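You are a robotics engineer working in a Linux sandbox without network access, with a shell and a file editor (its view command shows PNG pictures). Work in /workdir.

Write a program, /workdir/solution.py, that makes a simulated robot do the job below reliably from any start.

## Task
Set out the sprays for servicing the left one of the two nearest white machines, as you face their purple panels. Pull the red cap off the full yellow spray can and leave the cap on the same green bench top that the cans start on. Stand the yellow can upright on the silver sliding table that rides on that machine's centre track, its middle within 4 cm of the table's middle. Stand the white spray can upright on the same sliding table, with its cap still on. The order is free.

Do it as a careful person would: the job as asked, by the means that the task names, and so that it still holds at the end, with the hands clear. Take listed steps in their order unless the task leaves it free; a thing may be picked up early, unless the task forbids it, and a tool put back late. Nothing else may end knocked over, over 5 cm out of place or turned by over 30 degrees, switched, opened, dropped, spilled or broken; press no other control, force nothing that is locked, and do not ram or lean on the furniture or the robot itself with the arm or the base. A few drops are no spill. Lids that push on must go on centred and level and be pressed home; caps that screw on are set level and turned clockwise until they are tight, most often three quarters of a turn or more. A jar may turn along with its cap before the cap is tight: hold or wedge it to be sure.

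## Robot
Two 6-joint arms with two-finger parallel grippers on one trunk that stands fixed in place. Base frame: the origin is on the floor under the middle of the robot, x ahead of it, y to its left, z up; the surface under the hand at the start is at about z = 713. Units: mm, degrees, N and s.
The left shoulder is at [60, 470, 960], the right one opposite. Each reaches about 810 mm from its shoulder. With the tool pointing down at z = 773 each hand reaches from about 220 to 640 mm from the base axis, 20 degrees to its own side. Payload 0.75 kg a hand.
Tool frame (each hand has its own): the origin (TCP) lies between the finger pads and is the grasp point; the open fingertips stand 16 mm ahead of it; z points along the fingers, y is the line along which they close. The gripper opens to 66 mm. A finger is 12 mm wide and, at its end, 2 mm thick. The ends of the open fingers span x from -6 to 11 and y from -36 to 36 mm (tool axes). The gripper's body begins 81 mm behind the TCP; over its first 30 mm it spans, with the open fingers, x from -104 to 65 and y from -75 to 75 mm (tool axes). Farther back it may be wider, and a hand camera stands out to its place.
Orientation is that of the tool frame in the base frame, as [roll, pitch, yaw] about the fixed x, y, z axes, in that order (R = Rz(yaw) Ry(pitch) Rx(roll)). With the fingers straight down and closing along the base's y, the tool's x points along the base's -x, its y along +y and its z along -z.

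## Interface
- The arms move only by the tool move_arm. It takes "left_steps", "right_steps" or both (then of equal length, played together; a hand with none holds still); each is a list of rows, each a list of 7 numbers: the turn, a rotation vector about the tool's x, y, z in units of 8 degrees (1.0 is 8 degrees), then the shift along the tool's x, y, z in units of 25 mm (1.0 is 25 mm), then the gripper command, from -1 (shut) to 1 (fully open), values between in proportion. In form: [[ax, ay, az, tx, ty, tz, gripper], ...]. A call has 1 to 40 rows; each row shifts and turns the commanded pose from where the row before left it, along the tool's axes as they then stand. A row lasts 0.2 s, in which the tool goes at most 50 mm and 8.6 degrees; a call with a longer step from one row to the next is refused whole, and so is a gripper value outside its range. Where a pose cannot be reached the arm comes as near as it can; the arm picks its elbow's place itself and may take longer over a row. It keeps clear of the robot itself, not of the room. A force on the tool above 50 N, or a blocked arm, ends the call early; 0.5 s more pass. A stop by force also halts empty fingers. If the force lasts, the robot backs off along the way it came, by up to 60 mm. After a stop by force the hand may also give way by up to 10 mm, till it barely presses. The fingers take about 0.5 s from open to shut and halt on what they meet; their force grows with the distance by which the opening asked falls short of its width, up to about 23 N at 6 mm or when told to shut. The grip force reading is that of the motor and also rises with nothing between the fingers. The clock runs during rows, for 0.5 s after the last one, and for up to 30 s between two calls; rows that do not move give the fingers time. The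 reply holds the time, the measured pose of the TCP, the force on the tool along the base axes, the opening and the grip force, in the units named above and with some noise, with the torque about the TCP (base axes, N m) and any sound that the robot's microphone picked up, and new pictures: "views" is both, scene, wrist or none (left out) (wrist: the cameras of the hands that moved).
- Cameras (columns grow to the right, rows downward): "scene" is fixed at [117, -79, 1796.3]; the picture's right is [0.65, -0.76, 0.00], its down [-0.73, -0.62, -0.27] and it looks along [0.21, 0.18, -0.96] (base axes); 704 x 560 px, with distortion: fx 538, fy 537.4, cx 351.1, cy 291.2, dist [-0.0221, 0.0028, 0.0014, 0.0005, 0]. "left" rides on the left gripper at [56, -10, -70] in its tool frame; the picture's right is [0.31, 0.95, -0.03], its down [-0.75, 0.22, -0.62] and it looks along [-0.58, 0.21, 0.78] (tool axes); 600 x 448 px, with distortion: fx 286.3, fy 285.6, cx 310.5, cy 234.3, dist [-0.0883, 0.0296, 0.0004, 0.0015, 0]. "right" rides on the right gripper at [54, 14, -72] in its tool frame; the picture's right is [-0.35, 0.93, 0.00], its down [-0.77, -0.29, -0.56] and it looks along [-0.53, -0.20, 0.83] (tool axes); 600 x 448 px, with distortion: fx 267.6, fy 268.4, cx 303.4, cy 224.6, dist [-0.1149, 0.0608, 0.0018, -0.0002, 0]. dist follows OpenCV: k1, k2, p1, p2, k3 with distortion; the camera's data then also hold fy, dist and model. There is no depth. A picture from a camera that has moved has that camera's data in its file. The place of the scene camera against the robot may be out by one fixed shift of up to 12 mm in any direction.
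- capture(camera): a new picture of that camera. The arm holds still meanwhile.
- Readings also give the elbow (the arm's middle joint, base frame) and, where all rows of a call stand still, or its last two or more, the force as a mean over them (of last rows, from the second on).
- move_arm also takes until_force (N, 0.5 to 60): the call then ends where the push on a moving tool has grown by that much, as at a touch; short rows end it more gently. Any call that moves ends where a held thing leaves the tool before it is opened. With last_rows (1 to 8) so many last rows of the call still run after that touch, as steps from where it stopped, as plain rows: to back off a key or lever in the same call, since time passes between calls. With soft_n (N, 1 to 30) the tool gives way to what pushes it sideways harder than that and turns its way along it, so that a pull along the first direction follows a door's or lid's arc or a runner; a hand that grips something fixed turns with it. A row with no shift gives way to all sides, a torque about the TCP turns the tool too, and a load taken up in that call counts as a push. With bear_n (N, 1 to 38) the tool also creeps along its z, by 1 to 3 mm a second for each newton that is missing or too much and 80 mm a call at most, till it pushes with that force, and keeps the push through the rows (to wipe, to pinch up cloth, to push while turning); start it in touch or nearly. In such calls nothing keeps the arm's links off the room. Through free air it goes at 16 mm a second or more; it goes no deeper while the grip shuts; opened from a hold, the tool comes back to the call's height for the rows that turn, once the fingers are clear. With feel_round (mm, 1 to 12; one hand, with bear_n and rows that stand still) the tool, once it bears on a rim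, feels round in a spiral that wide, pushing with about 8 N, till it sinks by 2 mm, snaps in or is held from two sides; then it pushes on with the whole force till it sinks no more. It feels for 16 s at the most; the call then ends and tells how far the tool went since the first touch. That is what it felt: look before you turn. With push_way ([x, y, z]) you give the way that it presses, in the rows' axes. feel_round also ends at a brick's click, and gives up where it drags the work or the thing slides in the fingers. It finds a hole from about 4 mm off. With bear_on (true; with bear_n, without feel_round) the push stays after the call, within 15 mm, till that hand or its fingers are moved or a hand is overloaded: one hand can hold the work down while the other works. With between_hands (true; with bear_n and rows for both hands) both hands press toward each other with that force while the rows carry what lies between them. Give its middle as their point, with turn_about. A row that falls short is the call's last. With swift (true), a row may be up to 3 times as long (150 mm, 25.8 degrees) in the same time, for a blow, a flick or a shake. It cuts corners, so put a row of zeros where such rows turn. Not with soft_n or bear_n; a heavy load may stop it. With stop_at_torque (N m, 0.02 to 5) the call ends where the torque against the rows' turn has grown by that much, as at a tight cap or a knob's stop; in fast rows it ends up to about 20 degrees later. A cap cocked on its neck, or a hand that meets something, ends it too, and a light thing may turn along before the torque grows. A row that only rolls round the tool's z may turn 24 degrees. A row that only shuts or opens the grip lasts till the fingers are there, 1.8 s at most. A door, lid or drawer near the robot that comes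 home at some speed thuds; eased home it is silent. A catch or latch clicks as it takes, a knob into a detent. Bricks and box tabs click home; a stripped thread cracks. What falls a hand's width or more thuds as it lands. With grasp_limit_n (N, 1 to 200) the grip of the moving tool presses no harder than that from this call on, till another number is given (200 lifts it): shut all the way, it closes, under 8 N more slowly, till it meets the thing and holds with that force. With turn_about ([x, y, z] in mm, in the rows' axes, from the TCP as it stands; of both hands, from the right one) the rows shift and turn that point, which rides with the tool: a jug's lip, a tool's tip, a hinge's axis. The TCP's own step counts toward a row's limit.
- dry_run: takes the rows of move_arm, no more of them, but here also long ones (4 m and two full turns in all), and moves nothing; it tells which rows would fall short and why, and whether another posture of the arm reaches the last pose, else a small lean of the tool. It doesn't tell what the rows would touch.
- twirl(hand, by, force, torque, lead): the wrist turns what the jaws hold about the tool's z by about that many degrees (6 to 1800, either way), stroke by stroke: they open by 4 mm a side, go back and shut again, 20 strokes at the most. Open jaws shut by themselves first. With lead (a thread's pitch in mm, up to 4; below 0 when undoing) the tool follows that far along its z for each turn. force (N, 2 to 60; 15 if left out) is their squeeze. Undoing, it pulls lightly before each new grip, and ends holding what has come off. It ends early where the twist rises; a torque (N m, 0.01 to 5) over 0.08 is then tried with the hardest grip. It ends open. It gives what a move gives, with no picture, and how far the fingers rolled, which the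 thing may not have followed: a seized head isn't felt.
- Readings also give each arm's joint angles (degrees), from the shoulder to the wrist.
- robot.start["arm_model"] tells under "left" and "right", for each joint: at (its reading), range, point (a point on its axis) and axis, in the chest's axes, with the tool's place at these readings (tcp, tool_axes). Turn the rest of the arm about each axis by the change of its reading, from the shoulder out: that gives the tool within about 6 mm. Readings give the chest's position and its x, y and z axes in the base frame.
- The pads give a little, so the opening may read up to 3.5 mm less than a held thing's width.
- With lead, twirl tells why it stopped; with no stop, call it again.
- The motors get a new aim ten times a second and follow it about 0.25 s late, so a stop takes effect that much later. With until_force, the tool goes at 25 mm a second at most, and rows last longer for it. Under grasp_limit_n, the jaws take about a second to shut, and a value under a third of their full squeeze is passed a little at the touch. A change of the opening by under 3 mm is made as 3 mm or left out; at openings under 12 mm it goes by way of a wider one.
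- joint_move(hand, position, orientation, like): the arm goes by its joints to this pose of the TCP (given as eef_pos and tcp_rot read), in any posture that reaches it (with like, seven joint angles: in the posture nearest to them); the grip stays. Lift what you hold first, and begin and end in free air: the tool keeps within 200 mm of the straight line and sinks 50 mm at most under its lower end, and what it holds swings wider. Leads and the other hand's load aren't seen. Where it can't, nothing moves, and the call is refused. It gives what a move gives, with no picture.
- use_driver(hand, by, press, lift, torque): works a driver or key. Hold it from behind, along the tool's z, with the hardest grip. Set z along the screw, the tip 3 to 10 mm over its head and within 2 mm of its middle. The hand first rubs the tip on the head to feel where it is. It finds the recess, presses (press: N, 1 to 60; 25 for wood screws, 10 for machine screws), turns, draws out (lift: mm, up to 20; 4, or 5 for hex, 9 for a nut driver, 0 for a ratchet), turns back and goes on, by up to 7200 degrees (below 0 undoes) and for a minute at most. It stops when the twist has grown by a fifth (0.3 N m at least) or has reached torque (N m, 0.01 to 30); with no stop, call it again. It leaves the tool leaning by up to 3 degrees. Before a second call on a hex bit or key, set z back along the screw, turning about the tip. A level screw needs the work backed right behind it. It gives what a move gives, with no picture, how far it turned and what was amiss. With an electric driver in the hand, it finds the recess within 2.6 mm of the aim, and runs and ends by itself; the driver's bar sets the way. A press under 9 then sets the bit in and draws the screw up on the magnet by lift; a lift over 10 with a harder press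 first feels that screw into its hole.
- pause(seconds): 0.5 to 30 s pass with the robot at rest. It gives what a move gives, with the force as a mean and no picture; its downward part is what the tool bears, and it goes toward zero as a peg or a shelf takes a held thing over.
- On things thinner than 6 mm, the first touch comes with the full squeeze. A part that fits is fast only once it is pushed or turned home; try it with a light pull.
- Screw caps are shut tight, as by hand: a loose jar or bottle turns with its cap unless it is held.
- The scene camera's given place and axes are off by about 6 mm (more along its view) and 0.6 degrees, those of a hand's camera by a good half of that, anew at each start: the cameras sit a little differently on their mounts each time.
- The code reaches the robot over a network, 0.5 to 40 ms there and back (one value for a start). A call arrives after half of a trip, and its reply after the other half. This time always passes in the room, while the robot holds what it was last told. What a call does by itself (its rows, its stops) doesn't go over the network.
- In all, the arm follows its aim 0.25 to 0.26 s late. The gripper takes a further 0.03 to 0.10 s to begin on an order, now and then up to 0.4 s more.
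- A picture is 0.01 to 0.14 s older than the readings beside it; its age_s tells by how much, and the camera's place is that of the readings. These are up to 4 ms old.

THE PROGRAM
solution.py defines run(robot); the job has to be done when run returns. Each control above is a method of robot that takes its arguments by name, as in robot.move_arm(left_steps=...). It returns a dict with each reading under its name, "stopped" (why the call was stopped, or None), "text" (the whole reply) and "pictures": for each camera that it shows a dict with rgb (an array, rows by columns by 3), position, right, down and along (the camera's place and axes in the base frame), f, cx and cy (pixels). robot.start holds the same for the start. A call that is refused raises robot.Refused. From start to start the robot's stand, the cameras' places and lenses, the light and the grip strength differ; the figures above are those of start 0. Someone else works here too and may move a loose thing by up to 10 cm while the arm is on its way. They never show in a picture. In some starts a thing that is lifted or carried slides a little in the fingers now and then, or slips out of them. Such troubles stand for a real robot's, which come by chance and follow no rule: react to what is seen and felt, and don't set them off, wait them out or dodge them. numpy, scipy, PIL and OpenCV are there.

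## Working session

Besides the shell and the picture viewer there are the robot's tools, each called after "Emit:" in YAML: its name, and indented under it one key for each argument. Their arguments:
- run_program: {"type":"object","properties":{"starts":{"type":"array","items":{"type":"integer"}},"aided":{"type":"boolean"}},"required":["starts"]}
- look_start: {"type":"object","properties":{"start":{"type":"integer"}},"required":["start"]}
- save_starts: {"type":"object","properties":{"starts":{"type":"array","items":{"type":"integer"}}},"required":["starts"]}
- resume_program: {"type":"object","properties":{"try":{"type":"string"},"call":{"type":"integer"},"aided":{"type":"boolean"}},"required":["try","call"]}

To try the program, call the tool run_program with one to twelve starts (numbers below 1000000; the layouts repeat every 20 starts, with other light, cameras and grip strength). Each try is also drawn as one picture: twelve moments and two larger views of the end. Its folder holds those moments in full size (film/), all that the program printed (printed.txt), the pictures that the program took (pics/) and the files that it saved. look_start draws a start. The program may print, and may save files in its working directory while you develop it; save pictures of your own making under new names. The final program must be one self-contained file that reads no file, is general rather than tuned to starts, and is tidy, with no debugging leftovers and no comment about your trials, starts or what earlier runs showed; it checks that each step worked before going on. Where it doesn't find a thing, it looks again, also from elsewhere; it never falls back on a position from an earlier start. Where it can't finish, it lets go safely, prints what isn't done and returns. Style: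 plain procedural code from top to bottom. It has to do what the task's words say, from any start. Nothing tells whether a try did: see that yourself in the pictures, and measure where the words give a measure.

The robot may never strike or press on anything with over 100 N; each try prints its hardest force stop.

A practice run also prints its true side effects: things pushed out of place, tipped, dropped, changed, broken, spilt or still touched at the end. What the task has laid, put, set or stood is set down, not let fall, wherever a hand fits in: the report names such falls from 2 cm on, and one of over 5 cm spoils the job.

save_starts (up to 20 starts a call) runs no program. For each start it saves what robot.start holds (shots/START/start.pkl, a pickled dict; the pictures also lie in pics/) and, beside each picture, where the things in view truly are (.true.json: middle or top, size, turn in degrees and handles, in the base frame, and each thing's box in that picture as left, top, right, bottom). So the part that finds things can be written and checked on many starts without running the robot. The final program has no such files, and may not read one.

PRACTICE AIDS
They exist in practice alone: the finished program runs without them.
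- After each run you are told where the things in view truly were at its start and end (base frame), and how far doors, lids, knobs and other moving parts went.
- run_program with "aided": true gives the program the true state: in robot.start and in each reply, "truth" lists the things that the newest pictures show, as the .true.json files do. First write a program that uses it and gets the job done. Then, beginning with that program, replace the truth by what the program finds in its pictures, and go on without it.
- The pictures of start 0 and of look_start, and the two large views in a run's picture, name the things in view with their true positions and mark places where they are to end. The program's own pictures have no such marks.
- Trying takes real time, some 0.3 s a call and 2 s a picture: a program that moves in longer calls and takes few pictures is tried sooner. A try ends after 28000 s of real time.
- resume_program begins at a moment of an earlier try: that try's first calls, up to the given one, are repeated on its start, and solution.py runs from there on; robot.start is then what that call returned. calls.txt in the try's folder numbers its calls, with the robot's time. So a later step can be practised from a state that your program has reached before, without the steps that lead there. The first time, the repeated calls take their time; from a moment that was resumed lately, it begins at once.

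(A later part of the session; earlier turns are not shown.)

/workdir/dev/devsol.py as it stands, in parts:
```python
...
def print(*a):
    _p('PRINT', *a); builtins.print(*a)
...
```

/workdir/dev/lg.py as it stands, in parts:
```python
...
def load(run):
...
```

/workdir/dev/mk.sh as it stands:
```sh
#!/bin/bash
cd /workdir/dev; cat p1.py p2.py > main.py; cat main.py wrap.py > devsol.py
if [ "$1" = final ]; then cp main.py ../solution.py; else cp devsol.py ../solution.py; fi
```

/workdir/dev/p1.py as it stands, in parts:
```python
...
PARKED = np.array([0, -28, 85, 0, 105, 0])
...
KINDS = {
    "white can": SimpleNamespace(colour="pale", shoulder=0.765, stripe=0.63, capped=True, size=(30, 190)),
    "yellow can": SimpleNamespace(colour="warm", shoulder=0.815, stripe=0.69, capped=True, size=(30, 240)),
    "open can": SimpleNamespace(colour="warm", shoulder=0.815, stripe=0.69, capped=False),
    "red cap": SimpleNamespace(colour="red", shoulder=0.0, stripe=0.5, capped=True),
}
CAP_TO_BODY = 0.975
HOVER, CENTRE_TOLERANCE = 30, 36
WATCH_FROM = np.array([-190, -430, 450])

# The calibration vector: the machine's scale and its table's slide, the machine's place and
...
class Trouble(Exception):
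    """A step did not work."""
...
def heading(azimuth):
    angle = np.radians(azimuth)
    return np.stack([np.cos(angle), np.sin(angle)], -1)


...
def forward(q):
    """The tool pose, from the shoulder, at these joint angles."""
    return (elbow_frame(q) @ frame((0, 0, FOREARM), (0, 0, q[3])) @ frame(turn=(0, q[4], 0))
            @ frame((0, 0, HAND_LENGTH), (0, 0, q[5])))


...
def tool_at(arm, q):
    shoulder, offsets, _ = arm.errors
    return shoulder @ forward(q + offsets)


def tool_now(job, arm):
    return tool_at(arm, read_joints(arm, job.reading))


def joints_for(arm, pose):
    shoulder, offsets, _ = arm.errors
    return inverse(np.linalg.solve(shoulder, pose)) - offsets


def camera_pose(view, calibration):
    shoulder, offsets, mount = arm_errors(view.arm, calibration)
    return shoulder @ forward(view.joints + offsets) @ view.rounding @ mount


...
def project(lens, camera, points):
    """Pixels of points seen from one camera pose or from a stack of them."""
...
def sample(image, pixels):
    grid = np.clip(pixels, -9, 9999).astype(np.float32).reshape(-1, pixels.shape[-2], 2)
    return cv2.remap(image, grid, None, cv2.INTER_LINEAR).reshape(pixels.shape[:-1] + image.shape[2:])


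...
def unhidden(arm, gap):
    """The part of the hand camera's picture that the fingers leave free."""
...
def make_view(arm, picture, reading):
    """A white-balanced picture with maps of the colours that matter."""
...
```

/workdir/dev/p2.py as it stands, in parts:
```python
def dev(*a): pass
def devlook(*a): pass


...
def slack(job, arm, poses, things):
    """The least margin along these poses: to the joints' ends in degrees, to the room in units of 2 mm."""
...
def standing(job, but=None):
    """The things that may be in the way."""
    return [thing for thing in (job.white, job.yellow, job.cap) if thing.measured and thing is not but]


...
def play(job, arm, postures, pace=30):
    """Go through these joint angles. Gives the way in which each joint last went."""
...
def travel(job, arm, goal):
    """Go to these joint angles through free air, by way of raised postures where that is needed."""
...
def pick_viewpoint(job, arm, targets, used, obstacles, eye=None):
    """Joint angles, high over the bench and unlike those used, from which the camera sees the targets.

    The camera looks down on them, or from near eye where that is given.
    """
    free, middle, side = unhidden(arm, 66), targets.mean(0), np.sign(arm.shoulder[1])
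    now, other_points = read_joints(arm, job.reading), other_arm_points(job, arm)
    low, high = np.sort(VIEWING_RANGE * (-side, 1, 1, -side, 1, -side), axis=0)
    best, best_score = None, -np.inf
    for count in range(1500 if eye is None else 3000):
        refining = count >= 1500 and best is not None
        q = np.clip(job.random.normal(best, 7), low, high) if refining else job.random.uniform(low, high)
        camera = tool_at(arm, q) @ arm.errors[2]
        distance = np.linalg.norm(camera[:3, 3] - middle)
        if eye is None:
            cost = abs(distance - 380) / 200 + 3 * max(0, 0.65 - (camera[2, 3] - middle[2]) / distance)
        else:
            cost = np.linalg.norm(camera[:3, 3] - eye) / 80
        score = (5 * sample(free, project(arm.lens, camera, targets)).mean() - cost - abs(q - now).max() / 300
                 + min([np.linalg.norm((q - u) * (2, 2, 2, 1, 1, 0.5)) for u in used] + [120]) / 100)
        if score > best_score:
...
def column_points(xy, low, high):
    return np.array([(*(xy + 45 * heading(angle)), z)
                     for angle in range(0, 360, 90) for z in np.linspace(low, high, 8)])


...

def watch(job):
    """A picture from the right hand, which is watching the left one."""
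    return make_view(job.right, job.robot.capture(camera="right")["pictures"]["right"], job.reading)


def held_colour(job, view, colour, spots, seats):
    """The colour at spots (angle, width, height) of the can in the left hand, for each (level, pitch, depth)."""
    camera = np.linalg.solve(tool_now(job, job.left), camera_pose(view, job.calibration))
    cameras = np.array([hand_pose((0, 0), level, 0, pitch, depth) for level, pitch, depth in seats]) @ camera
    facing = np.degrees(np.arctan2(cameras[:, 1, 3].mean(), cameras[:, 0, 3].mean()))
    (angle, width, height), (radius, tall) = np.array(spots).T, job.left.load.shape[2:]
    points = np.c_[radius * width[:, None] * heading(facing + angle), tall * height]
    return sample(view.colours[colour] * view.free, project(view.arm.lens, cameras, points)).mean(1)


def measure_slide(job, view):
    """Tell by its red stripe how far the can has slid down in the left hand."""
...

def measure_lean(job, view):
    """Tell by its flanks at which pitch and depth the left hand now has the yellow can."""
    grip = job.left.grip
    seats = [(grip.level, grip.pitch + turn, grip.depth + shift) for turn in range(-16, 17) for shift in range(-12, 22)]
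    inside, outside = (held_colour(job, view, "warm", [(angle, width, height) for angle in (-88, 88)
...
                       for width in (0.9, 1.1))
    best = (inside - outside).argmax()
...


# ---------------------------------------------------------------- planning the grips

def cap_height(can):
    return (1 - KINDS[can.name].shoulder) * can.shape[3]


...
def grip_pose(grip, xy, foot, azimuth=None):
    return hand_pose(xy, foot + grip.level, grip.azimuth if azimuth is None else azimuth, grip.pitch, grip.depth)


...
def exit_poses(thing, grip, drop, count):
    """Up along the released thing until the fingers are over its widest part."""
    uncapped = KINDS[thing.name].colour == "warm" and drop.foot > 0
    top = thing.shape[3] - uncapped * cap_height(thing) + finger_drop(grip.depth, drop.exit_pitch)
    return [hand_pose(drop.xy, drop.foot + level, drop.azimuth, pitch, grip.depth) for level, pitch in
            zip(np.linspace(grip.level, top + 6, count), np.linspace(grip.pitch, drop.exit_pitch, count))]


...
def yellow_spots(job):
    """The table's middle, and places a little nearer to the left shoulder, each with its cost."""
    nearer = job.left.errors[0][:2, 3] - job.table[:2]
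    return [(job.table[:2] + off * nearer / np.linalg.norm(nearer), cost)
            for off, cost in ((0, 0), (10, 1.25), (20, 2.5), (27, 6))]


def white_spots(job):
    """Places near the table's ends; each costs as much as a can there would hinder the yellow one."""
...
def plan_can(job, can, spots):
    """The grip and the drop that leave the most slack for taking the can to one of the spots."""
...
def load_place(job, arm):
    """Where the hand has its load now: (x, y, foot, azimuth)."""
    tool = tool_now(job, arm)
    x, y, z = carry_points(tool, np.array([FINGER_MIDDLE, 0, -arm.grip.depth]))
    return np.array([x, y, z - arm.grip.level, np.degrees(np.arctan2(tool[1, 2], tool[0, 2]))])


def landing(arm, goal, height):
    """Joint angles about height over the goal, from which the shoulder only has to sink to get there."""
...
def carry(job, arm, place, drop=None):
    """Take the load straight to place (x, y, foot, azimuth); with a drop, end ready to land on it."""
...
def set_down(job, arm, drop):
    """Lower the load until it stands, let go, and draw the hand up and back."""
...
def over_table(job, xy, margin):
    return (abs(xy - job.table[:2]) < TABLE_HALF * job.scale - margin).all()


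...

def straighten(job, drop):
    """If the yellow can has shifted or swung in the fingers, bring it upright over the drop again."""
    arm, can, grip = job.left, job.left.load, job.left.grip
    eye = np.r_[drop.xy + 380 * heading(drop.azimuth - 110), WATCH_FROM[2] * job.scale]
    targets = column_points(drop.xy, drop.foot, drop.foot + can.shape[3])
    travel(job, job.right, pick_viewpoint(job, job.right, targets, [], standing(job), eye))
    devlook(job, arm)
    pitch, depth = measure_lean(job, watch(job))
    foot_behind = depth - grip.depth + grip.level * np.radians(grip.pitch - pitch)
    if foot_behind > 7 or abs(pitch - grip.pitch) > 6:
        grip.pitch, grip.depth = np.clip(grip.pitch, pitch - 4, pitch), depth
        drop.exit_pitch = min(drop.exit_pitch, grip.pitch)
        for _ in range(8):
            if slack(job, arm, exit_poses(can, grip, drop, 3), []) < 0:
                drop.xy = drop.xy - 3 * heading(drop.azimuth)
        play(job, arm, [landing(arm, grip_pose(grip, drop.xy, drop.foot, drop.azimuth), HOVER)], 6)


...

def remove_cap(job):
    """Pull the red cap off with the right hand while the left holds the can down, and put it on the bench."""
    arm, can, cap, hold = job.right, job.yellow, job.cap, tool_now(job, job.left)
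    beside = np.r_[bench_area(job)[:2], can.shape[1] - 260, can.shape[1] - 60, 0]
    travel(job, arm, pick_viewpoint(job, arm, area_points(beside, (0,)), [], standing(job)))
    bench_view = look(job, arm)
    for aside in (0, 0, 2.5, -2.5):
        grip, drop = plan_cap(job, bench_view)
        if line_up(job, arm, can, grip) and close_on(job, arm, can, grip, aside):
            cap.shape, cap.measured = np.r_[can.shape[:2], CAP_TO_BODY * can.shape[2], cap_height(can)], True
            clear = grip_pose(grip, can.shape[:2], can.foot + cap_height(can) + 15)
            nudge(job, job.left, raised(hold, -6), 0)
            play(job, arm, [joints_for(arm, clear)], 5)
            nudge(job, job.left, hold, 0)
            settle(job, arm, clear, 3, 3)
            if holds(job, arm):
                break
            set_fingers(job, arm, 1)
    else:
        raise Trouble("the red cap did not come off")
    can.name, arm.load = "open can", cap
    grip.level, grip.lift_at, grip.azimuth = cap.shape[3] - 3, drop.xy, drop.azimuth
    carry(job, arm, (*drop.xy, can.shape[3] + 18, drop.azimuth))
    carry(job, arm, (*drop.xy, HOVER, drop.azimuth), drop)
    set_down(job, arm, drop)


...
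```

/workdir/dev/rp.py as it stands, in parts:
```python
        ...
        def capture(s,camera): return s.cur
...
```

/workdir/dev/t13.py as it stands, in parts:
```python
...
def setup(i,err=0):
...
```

```bash
cd /workdir/dev && python - <<'E'
s=open('p2.py').read()
def between(a,b): return s[s.index(a):s.index(b)]
def rep(old,new):
    global s
    assert s.count(old)==1,(s.count(old),old)
    s=s.replace(old,new)
rep(between('def measure_lean','# ---------------------------------------------------------------- planning the grips'),'''def measure_lean(job, view):
    """Tell by its flanks at which pitch and depth the left hand now has the can."""
    grip, colour = job.left.grip, KINDS[job.left.load.name].colour
    seats = [(grip.level, grip.pitch + turn, grip.depth + shift) for turn in range(-20, 36) for shift in range(-14, 22)]
    inside, outside = (held_colour(job, view, colour, [(angle, width, height) for angle in (-86, 86)
                                                       for height in np.linspace(0.05, 0.6, 14)], seats)
                       for width in (0.9, 1.1))
    best = (inside - outside).argmax()
    dev("lean", np.subtract(seats[best], (grip.level, grip.pitch, grip.depth)), (inside - outside)[best])
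    return seats[best][1:] if (inside - outside)[best] > 0.5 else (grip.pitch, grip.depth)


''')
rep(between('def straighten','def remove_cap'),'''def lift_can(job, foot):
    """Lift the can's foot to this height, and again if it is seen to have slid. Gives the last picture."""
    grip = job.left.grip
    for _ in range(2):
        carry(job, job.left, (*grip.lift_at, foot, grip.azimuth))
        devlook(job, job.left)
        view = watch(job)
        slide = measure_slide(job, view)
        if slide < 8:
            break
        grip.level += slide
    return view


def straighten(job, drop):
    """If the can has shifted or swung in the fingers, bring it upright over the drop, or as near as the arm can."""
    arm, can, grip = job.left, job.left.load, job.left.grip
    eye = np.r_[drop.xy + 380 * heading(drop.azimuth - 110), WATCH_FROM[2] * job.scale]
    targets = column_points(drop.xy, drop.foot, drop.foot + can.shape[3])
    travel(job, job.right, pick_viewpoint(job, job.right, targets, [], standing(job), eye))
    devlook(job, arm)
    pitch, depth = measure_lean(job, watch(job))
    foot_behind = depth - grip.depth + grip.level * np.radians(grip.pitch - pitch)
    if foot_behind > 7 or abs(pitch - grip.pitch) > MOST_LEAN:
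        grip.pitch, grip.depth = np.clip(grip.pitch, pitch - 3, pitch), depth
        drop.exit_pitch = min(drop.exit_pitch, grip.pitch)
        while slack(job, arm, exit_poses(can, grip, drop, 3), []) < 0 and over_table(job, drop.xy, can.shape[2] + 15):
            drop.xy = drop.xy - 3 * heading(drop.azimuth)
        play(job, arm, [landing(arm, grip_pose(grip, drop.xy, drop.foot, drop.azimuth), HOVER)], 6)


def move_to_table(job, drop):
    """Carry the can in the left hand to the drop, while the right hand watches how it sits in the fingers."""
    arm, can, grip = job.left, job.left.load, job.left.grip
    level = drop.foot + HOVER + 8
    way = [SimpleNamespace(shape=np.r_[xy, 75, level + can.shape[3] + 60], foot=0)
           for xy in (can.shape[:2], *np.linspace(grip.lift_at, drop.xy, 5))]
    targets = column_points(grip.lift_at, can.foot, level + can.shape[3])
    travel(job, job.right, pick_viewpoint(job, job.right, targets, [], standing(job) + way, WATCH_FROM * job.scale))
    arm.weight = 1
    pitch, depth = measure_lean(job, lift_can(job, can.foot + 20))
    if abs(pitch - grip.pitch) > MOST_LEAN or grip.level > can.shape[3] - cap_height(can) - 15:
        grip.pitch, grip.depth = pitch, depth
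        carry(job, arm, (*grip.lift_at, can.foot + 20, grip.azimuth))
        raise Trouble(f"the {can.name} has shifted in the fingers")
    lift_can(job, level)
    carry(job, arm, (*drop.xy, level, drop.azimuth), drop)
    if can is job.yellow:
        straighten(job, drop)
    set_down(job, arm, drop)
    for hand in (job.right, job.left):
        travel(job, hand, PARKED)


''')
open('p2.py','w').write(s)
s=open('p1.py').read()
rep('HOVER, CENTRE_TOLERANCE = 30, 36\nWATCH_FROM = np.array([-190, -430, 450])\n','HOVER, CENTRE_TOLERANCE, MOST_LEAN = 30, 36, 6\nWATCH_FROM = np.array([-20, -340, 440])\n')
open('p1.py','w').write(s)
E
./mk.sh; cat > t28.py <<'E'
from t13 import *
for i in map(int,sys.argv[1:]):
    job=setup(i); out=f'{i:2d}'
    for can in (job.white,job.yellow):
        grip,drop=M.plan_can(job,can,M.white_spots(job) if can is job.white else M.yellow_spots(job))
        rd=dict(job.reading)
        for arm,q in ((job.left,M.joints_for(job.left,M.grip_pose(grip,can.shape[:2],0))),(job.right,M.PARKED)):
            P=M.forward(q); rd[arm.name+'_eef_pos']=P[:3,3]+arm.shoulder; rd[arm.name+'_tcp_rot']=Ro.from_matrix(P[:3,:3]).as_euler('xyz',degrees=True)
        job.reading=rd
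        level=drop.foot+38
        way=[NS(shape=np.r_[xy,75,level+can.shape[3]+60],foot=0) for xy in (can.shape[:2],*np.linspace(grip.lift_at,drop.xy,5))]
        stops=M.column_points(grip.lift_at,0,level+can.shape[3])
        q=M.pick_viewpoint(job,job.right,stops,[],M.standing(job)+way,M.WATCH_FROM*job.scale)
        cam=M.tool_at(job.right,q)@job.right.errors[2]; d=cam[:2,3]-grip.lift_at
        out+=f" | skim{grip.lift_at[1]-can.shape[1]:4.0f} {M.sample(M.unhidden(job.right,66),M.project(job.right.lens,cam,stops)).mean():.2f} {cam[:3,3].round().astype(int)} off {np.degrees(np.arctan2(d[1],d[0]))-grip.azimuth:.0f} az {grip.azimuth:.0f}"
        can.shape[:2]=drop.xy; can.foot=drop.foot
    print(out,flush=True)
E
seq 0 19 | xargs -P2 -n10 python t28.py | sort -n
```

```text
 0 | skim   0 1.00 [ -88 -360  407] off 28 az -90 | skim  80 1.00 [  -2 -314  407] off 72 az -110
 1 | skim   0 1.00 [ -61 -367  474] off -44 az -10 | skim  60 0.99 [-113 -410  418] off 37 az -90
 2 | skim   0 1.00 [ -36 -368  409] off -22 az -35 | skim 100 1.00 [ -48 -336  398] off 42 az -90
 3 | skim   0 1.00 [-149 -406  417] off -44 az -25 | skim 140 0.88 [-230 -491  519] off 9 az -90
 4 | skim   0 1.00 [ -82 -371  410] off 21 az -80 | skim 100 0.91 [ -99 -334  456] off 42 az -90
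 5 | skim   0 1.00 [-100 -401  439] off -38 az -25 | skim 120 1.00 [-253 -429  523] off 8 az -90
 6 | skim   0 1.00 [ -53 -379  438] off 8 az -65 | skim  80 1.00 [-222 -441  431] off 13 az -90
 7 | skim   0 1.00 [ -38 -383  417] off 22 az -80 | skim 100 1.00 [ -21 -322  430] off 47 az -90
 8 | skim   0 0.97 [ -20 -349  423] off 27 az -80 | skim 120 1.00 [ -44 -325  412] off 41 az -90
 9 | skim   0 1.00 [ -10 -360  405] off 35 az -90 | skim  80 0.97 [ -37 -320  404] off 53 az -95
10 | skim  60 1.00 [ -43 -350  428] off 19 az -80 | skim 200 1.00 [ -14 -312  404] off 16 az -70
11 | skim   0 1.00 [ -42 -340  418] off 25 az -80 | skim 160 1.00 [ -15 -312  412] off 40 az -90
12 | skim   0 1.00 [   2 -362  427] off 26 az -80 | skim  80 1.00 [ -13 -319  406] off 49 az -90
13 | skim   0 0.97 [ -66 -426  476] off 16 az -75 | skim   0 0.97 [-184 -452  426] off 29 az -90
14 | skim   0 1.00 [ -11 -367  445] off -37 az -15 | skim 120 0.91 [-164 -318  459] off 29 az -90
15 | skim  20 1.00 [ -15 -330  422] off 23 az -75 | skim 180 1.00 [ -16 -318  418] off 34 az -85
16 | skim   0 0.97 [ -52 -354  472] off -24 az -30 | skim 140 0.84 [ -41 -348  476] off 44 az -90
17 | skim   0 0.99 [ -22 -358  405] off 25 az -80 | skim 140 1.00 [ -30 -322  413] off 43 az -90
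18 | skim   0 1.00 [ -40 -356  490] off -33 az -20 | skim 100 1.00 [-114 -346  409] off 38 az -90
19 | skim   0 1.00 [ -36 -365  433] off 30 az -85 | skim 120 1.00 [ -18 -332  426] off 45 az -90
```

```bash
cd /workdir/dev && python - <<'E'
s=open('p2.py').read()
def between(a,b): return s[s.index(a):s.index(b)]
def rep(old,new):
    global s
    assert s.count(old)==1,(s.count(old),old)
    s=s.replace(old,new)
rep(between('def watch','def held_colour'),'''def watch(job, eye, keep_out=()):
    """A picture of the can in the left hand, taken by the right one from near eye."""
    place = load_place(job, job.left)
    targets = column_points(place[:2], place[2] - 20, place[2] + job.left.load.shape[3])
    travel(job, job.right, pick_viewpoint(job, job.right, targets, [], [*standing(job), *keep_out], eye))
    return make_view(job.right, job.robot.capture(camera="right")["pictures"]["right"], job.reading)


''')
rep('''    return seats[best][1:] if (inside - outside)[best] > 0.5 else (grip.pitch, grip.depth)
''','''    tool = tool_now(job, job.left)
    sight = (camera_pose(view, job.calibration) - tool)[:2, 3]
    from_the_side = abs(sight @ tool[:2, 1]) > 0.35 * np.linalg.norm(sight)
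    dev("side", abs(sight @ tool[:2, 1]) / np.linalg.norm(sight))
    return seats[best][1:] if from_the_side and (inside - outside)[best] > 0.5 else (grip.pitch, grip.depth)
''')
rep("def lift_can(job, foot):","def lift_can(job, foot, eye, keep_out=()):")
rep("        view = watch(job)\n","        view = watch(job, eye * job.scale, keep_out)\n")
rep('''    eye = np.r_[drop.xy + 380 * heading(drop.azimuth - 110), WATCH_FROM[2] * job.scale]
    targets = column_points(drop.xy, drop.foot, drop.foot + can.shape[3])
    travel(job, job.right, pick_viewpoint(job, job.right, targets, [], standing(job), eye))
    devlook(job, arm)
    pitch, depth = measure_lean(job, watch(job))
''','''    eye = np.r_[drop.xy + 380 * heading(drop.azimuth - 110), drop.foot + 250]
    devlook(job, arm)
    pitch, depth = measure_lean(job, watch(job, eye))
''')
rep(between('    way = [SimpleNamespace(shape=np.r_[xy, 75','    if abs(pitch - grip.pitch) > MOST_LEAN or grip.level'),'''    arm.weight = 1
    pitch, depth = measure_lean(job, lift_can(job, can.foot + 20, EYE_OVER_MACHINE))
''')
rep('''    lift_can(job, level)
''','''    way = [SimpleNamespace(shape=np.r_[xy, 75, level + can.shape[3] + 60], foot=0)
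           for xy in np.linspace(grip.lift_at, drop.xy, 5)]
    lift_can(job, level, EYE_OVER_BENCH, way)
''')
open('p2.py','w').write(s)
s=open('p1.py').read()
rep('WATCH_FROM = np.array([-20, -340, 440])\n','EYE_OVER_MACHINE, EYE_OVER_BENCH = np.array([[0, -300, 430], [-200, -430, 470]])\n')
open('p1.py','w').write(s)
s=open('t28.py').read()
s=s.replace("0,level+can.shape[3])","0,20+can.shape[3])").replace("+way,M.WATCH_FROM",",M.EYE_OVER_MACHINE").replace("grip,can.shape[:2],0","grip,grip.lift_at,20").replace(' az {grip.azimuth:.0f}','').replace('skim{grip.lift_at[1]-can.shape[1]:4.0f} ','')
open('t28.py','w').write(s)
E
./mk.sh; seq 0 19 | xargs -P2 -n10 python t28.py | sort -n
```

```text
 0 | 1.00 [  -3 -293  415] off 44 | 1.00 [ -12 -285  413] off 75
 1 | 1.00 [ -20 -326  435] off -36 | 1.00 [ -96 -352  413] off 46
 2 | 1.00 [  -6 -285  410] off -10 | 1.00 [ -42 -294  391] off 47
 3 | 1.00 [ -61 -312  435] off -26 | 1.00 [-180 -310  467] off 25
 4 | 1.00 [ -12 -318  447] off 33 | 1.00 [ -91 -325  421] off 45
 5 | 1.00 [ -10 -318  456] off -21 | 1.00 [ -26 -343  480] off 46
 6 | 1.00 [ -68 -359  433] off 8 | 1.00 [-156 -414  481] off 25
 7 | 1.00 [   6 -299  414] off 34 | 1.00 [  -1 -288  413] off 53
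 8 | 1.00 [  -8 -289  408] off 34 | 1.00 [ -12 -292  414] off 48
 9 | 1.00 [ -13 -294  413] off 41 | 1.00 [ -23 -297  416] off 57
10 | 1.00 [ -29 -278  393] off 25 | 1.00 [   2 -288  395] off 20
11 | 1.00 [   0 -295  403] off 34 | 1.00 [   2 -281  408] off 45
12 | 1.00 [  -2 -296  402] off 31 | 1.00 [  -2 -289  406] off 54
13 | 1.00 [-117 -382  472] off 13 | 1.00 [-126 -365  476] off 50
14 | 1.00 [ -14 -302  445] off -31 | 1.00 [-137 -299  465] off 36
15 | 1.00 [   0 -290  402] off 28 | 1.00 [-108 -252  435] off 28
16 | 1.00 [-110 -239  465] off -19 | 1.00 [   0 -314  464] off 52
17 | 1.00 [ -10 -286  406] off 33 | 1.00 [  -5 -308  417] off 47
18 | 1.00 [   5 -320  461] off -26 | 1.00 [  -6 -335  460] off 52
19 | 1.00 [   0 -294  418] off 40 | 1.00 [  -7 -302  406] off 49
```

```bash
cd /workdir/dev && python - <<'E'
s=open('p2.py').read()
def rep(old,new):
    global s
    assert s.count(old)==1,(s.count(old),old)
    s=s.replace(old,new)
rep('''def watch(job, eye, keep_out=()):
    """A picture of the can in the left hand, taken by the right one from near eye."""
    place = load_place(job, job.left)
''','''def watch(job, bearing, keep_out=()):
    """A picture of the can in the left hand, taken by the right one from about this bearing."""
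    place = load_place(job, job.left)
    eye = np.r_[place[:2] + 360 * heading(bearing), job.table[2] + 240]
''')
rep("def lift_can(job, foot, eye, keep_out=()):","def lift_can(job, foot, bearing, keep_out=()):")
rep("watch(job, eye * job.scale, keep_out)","watch(job, bearing, keep_out)")
rep('''    eye = np.r_[drop.xy + 380 * heading(drop.azimuth - 110), drop.foot + 250]
''','')
rep("watch(job, eye))","watch(job, drop.azimuth - 110))")
rep("EYE_OVER_MACHINE","FROM_OVER_MACHINE"); rep("EYE_OVER_BENCH","FROM_OVER_BENCH")
rep('''    for count in range(1500 if eye is None else 3000):
        refining = count >= 1500 and best is not None
        q = np.clip(job.random.normal(best, 7), low, high) if refining else job.random.uniform(low, high)
''','''    for count in range(1500 if eye is None else 8000):
        q = job.random.uniform(low, high)
        if count > 4000 and best is not None:
            q = np.clip(job.random.normal(best, 2 + count % 12), np.minimum(low, (0, 0, 45, 0, 20, 0)), high)
''')
open('p2.py','w').write(s)
s=open('p1.py').read()
rep('EYE_OVER_MACHINE, EYE_OVER_BENCH = np.array([[0, -300, 430], [-200, -430, 470]])\n','FROM_OVER_MACHINE, FROM_OVER_BENCH = -35, -78\n')
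open('p1.py','w').write(s)
s=open('t28.py').read()
s=s.replace("M.EYE_OVER_MACHINE*job.scale","np.r_[grip.lift_at+360*M.heading(-35),job.table[2]+240]").replace("{cam[:3,3].round().astype(int)} off","{q.round().astype(int) if can is job.yellow else ''}")
open('t28.py','w').write(s)
E
./mk.sh; seq 0 19 | xargs -P2 -n10 python t28.py | sort -n
```

```text
 0 | 1.00  55 | 1.00 [  32   31   45    8   79 -136] 76
 1 | 1.00  -39 | 1.00 [  25   26   45   13   60 -157] 53
 2 | 1.00  -14 | 1.00 [  23   33   46   24   69 -165] 52
 3 | 1.00  -23 | 1.00 [  29   31   45   19   49 -157] 43
 4 | 1.00  37 | 1.00 [  22   24   45   31   71 -165] 52
 5 | 1.00  -15 | 1.00 [  21   24   45   32   67 -162] 51
 6 | 1.00  7 | 1.00 [  21   32   45   60   81 -165] 31
 7 | 1.00  45 | 1.00 [  28   23   57    8   71 -136] 55
 8 | 1.00  43 | 1.00 [  23   32   45   19   73 -165] 53
 9 | 1.00  55 | 1.00 [  32   36   45    9   69 -144] 60
10 | 1.00  45 | 1.00 [  30   31   47   -5   72 -121] 34
11 | 0.97  36 | 1.00 [  20   32   46   25   83 -165] 54
12 | 1.00  37 | 1.00 [  27   31   45   13   85 -148] 55
13 | 1.00  13 | 1.00 [   9   27   45   76  103 -162] 37
14 | 1.00  -40 | 1.00 [  24   29   46   36   52 -162] 51
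15 | 1.00  40 | 1.00 [  23   33   47   21   66 -140] 48
16 | 1.00  -5 | 1.00 [  23   24   45   21   71 -159] 55
17 | 1.00  45 | 1.00 [  29   31   50    6   61 -137] 55
18 | 1.00  -18 | 1.00 [  20   23   45   30   67 -161] 54
19 | 1.00  51 | 1.00 [  21   31   45   24   84 -163] 53
```

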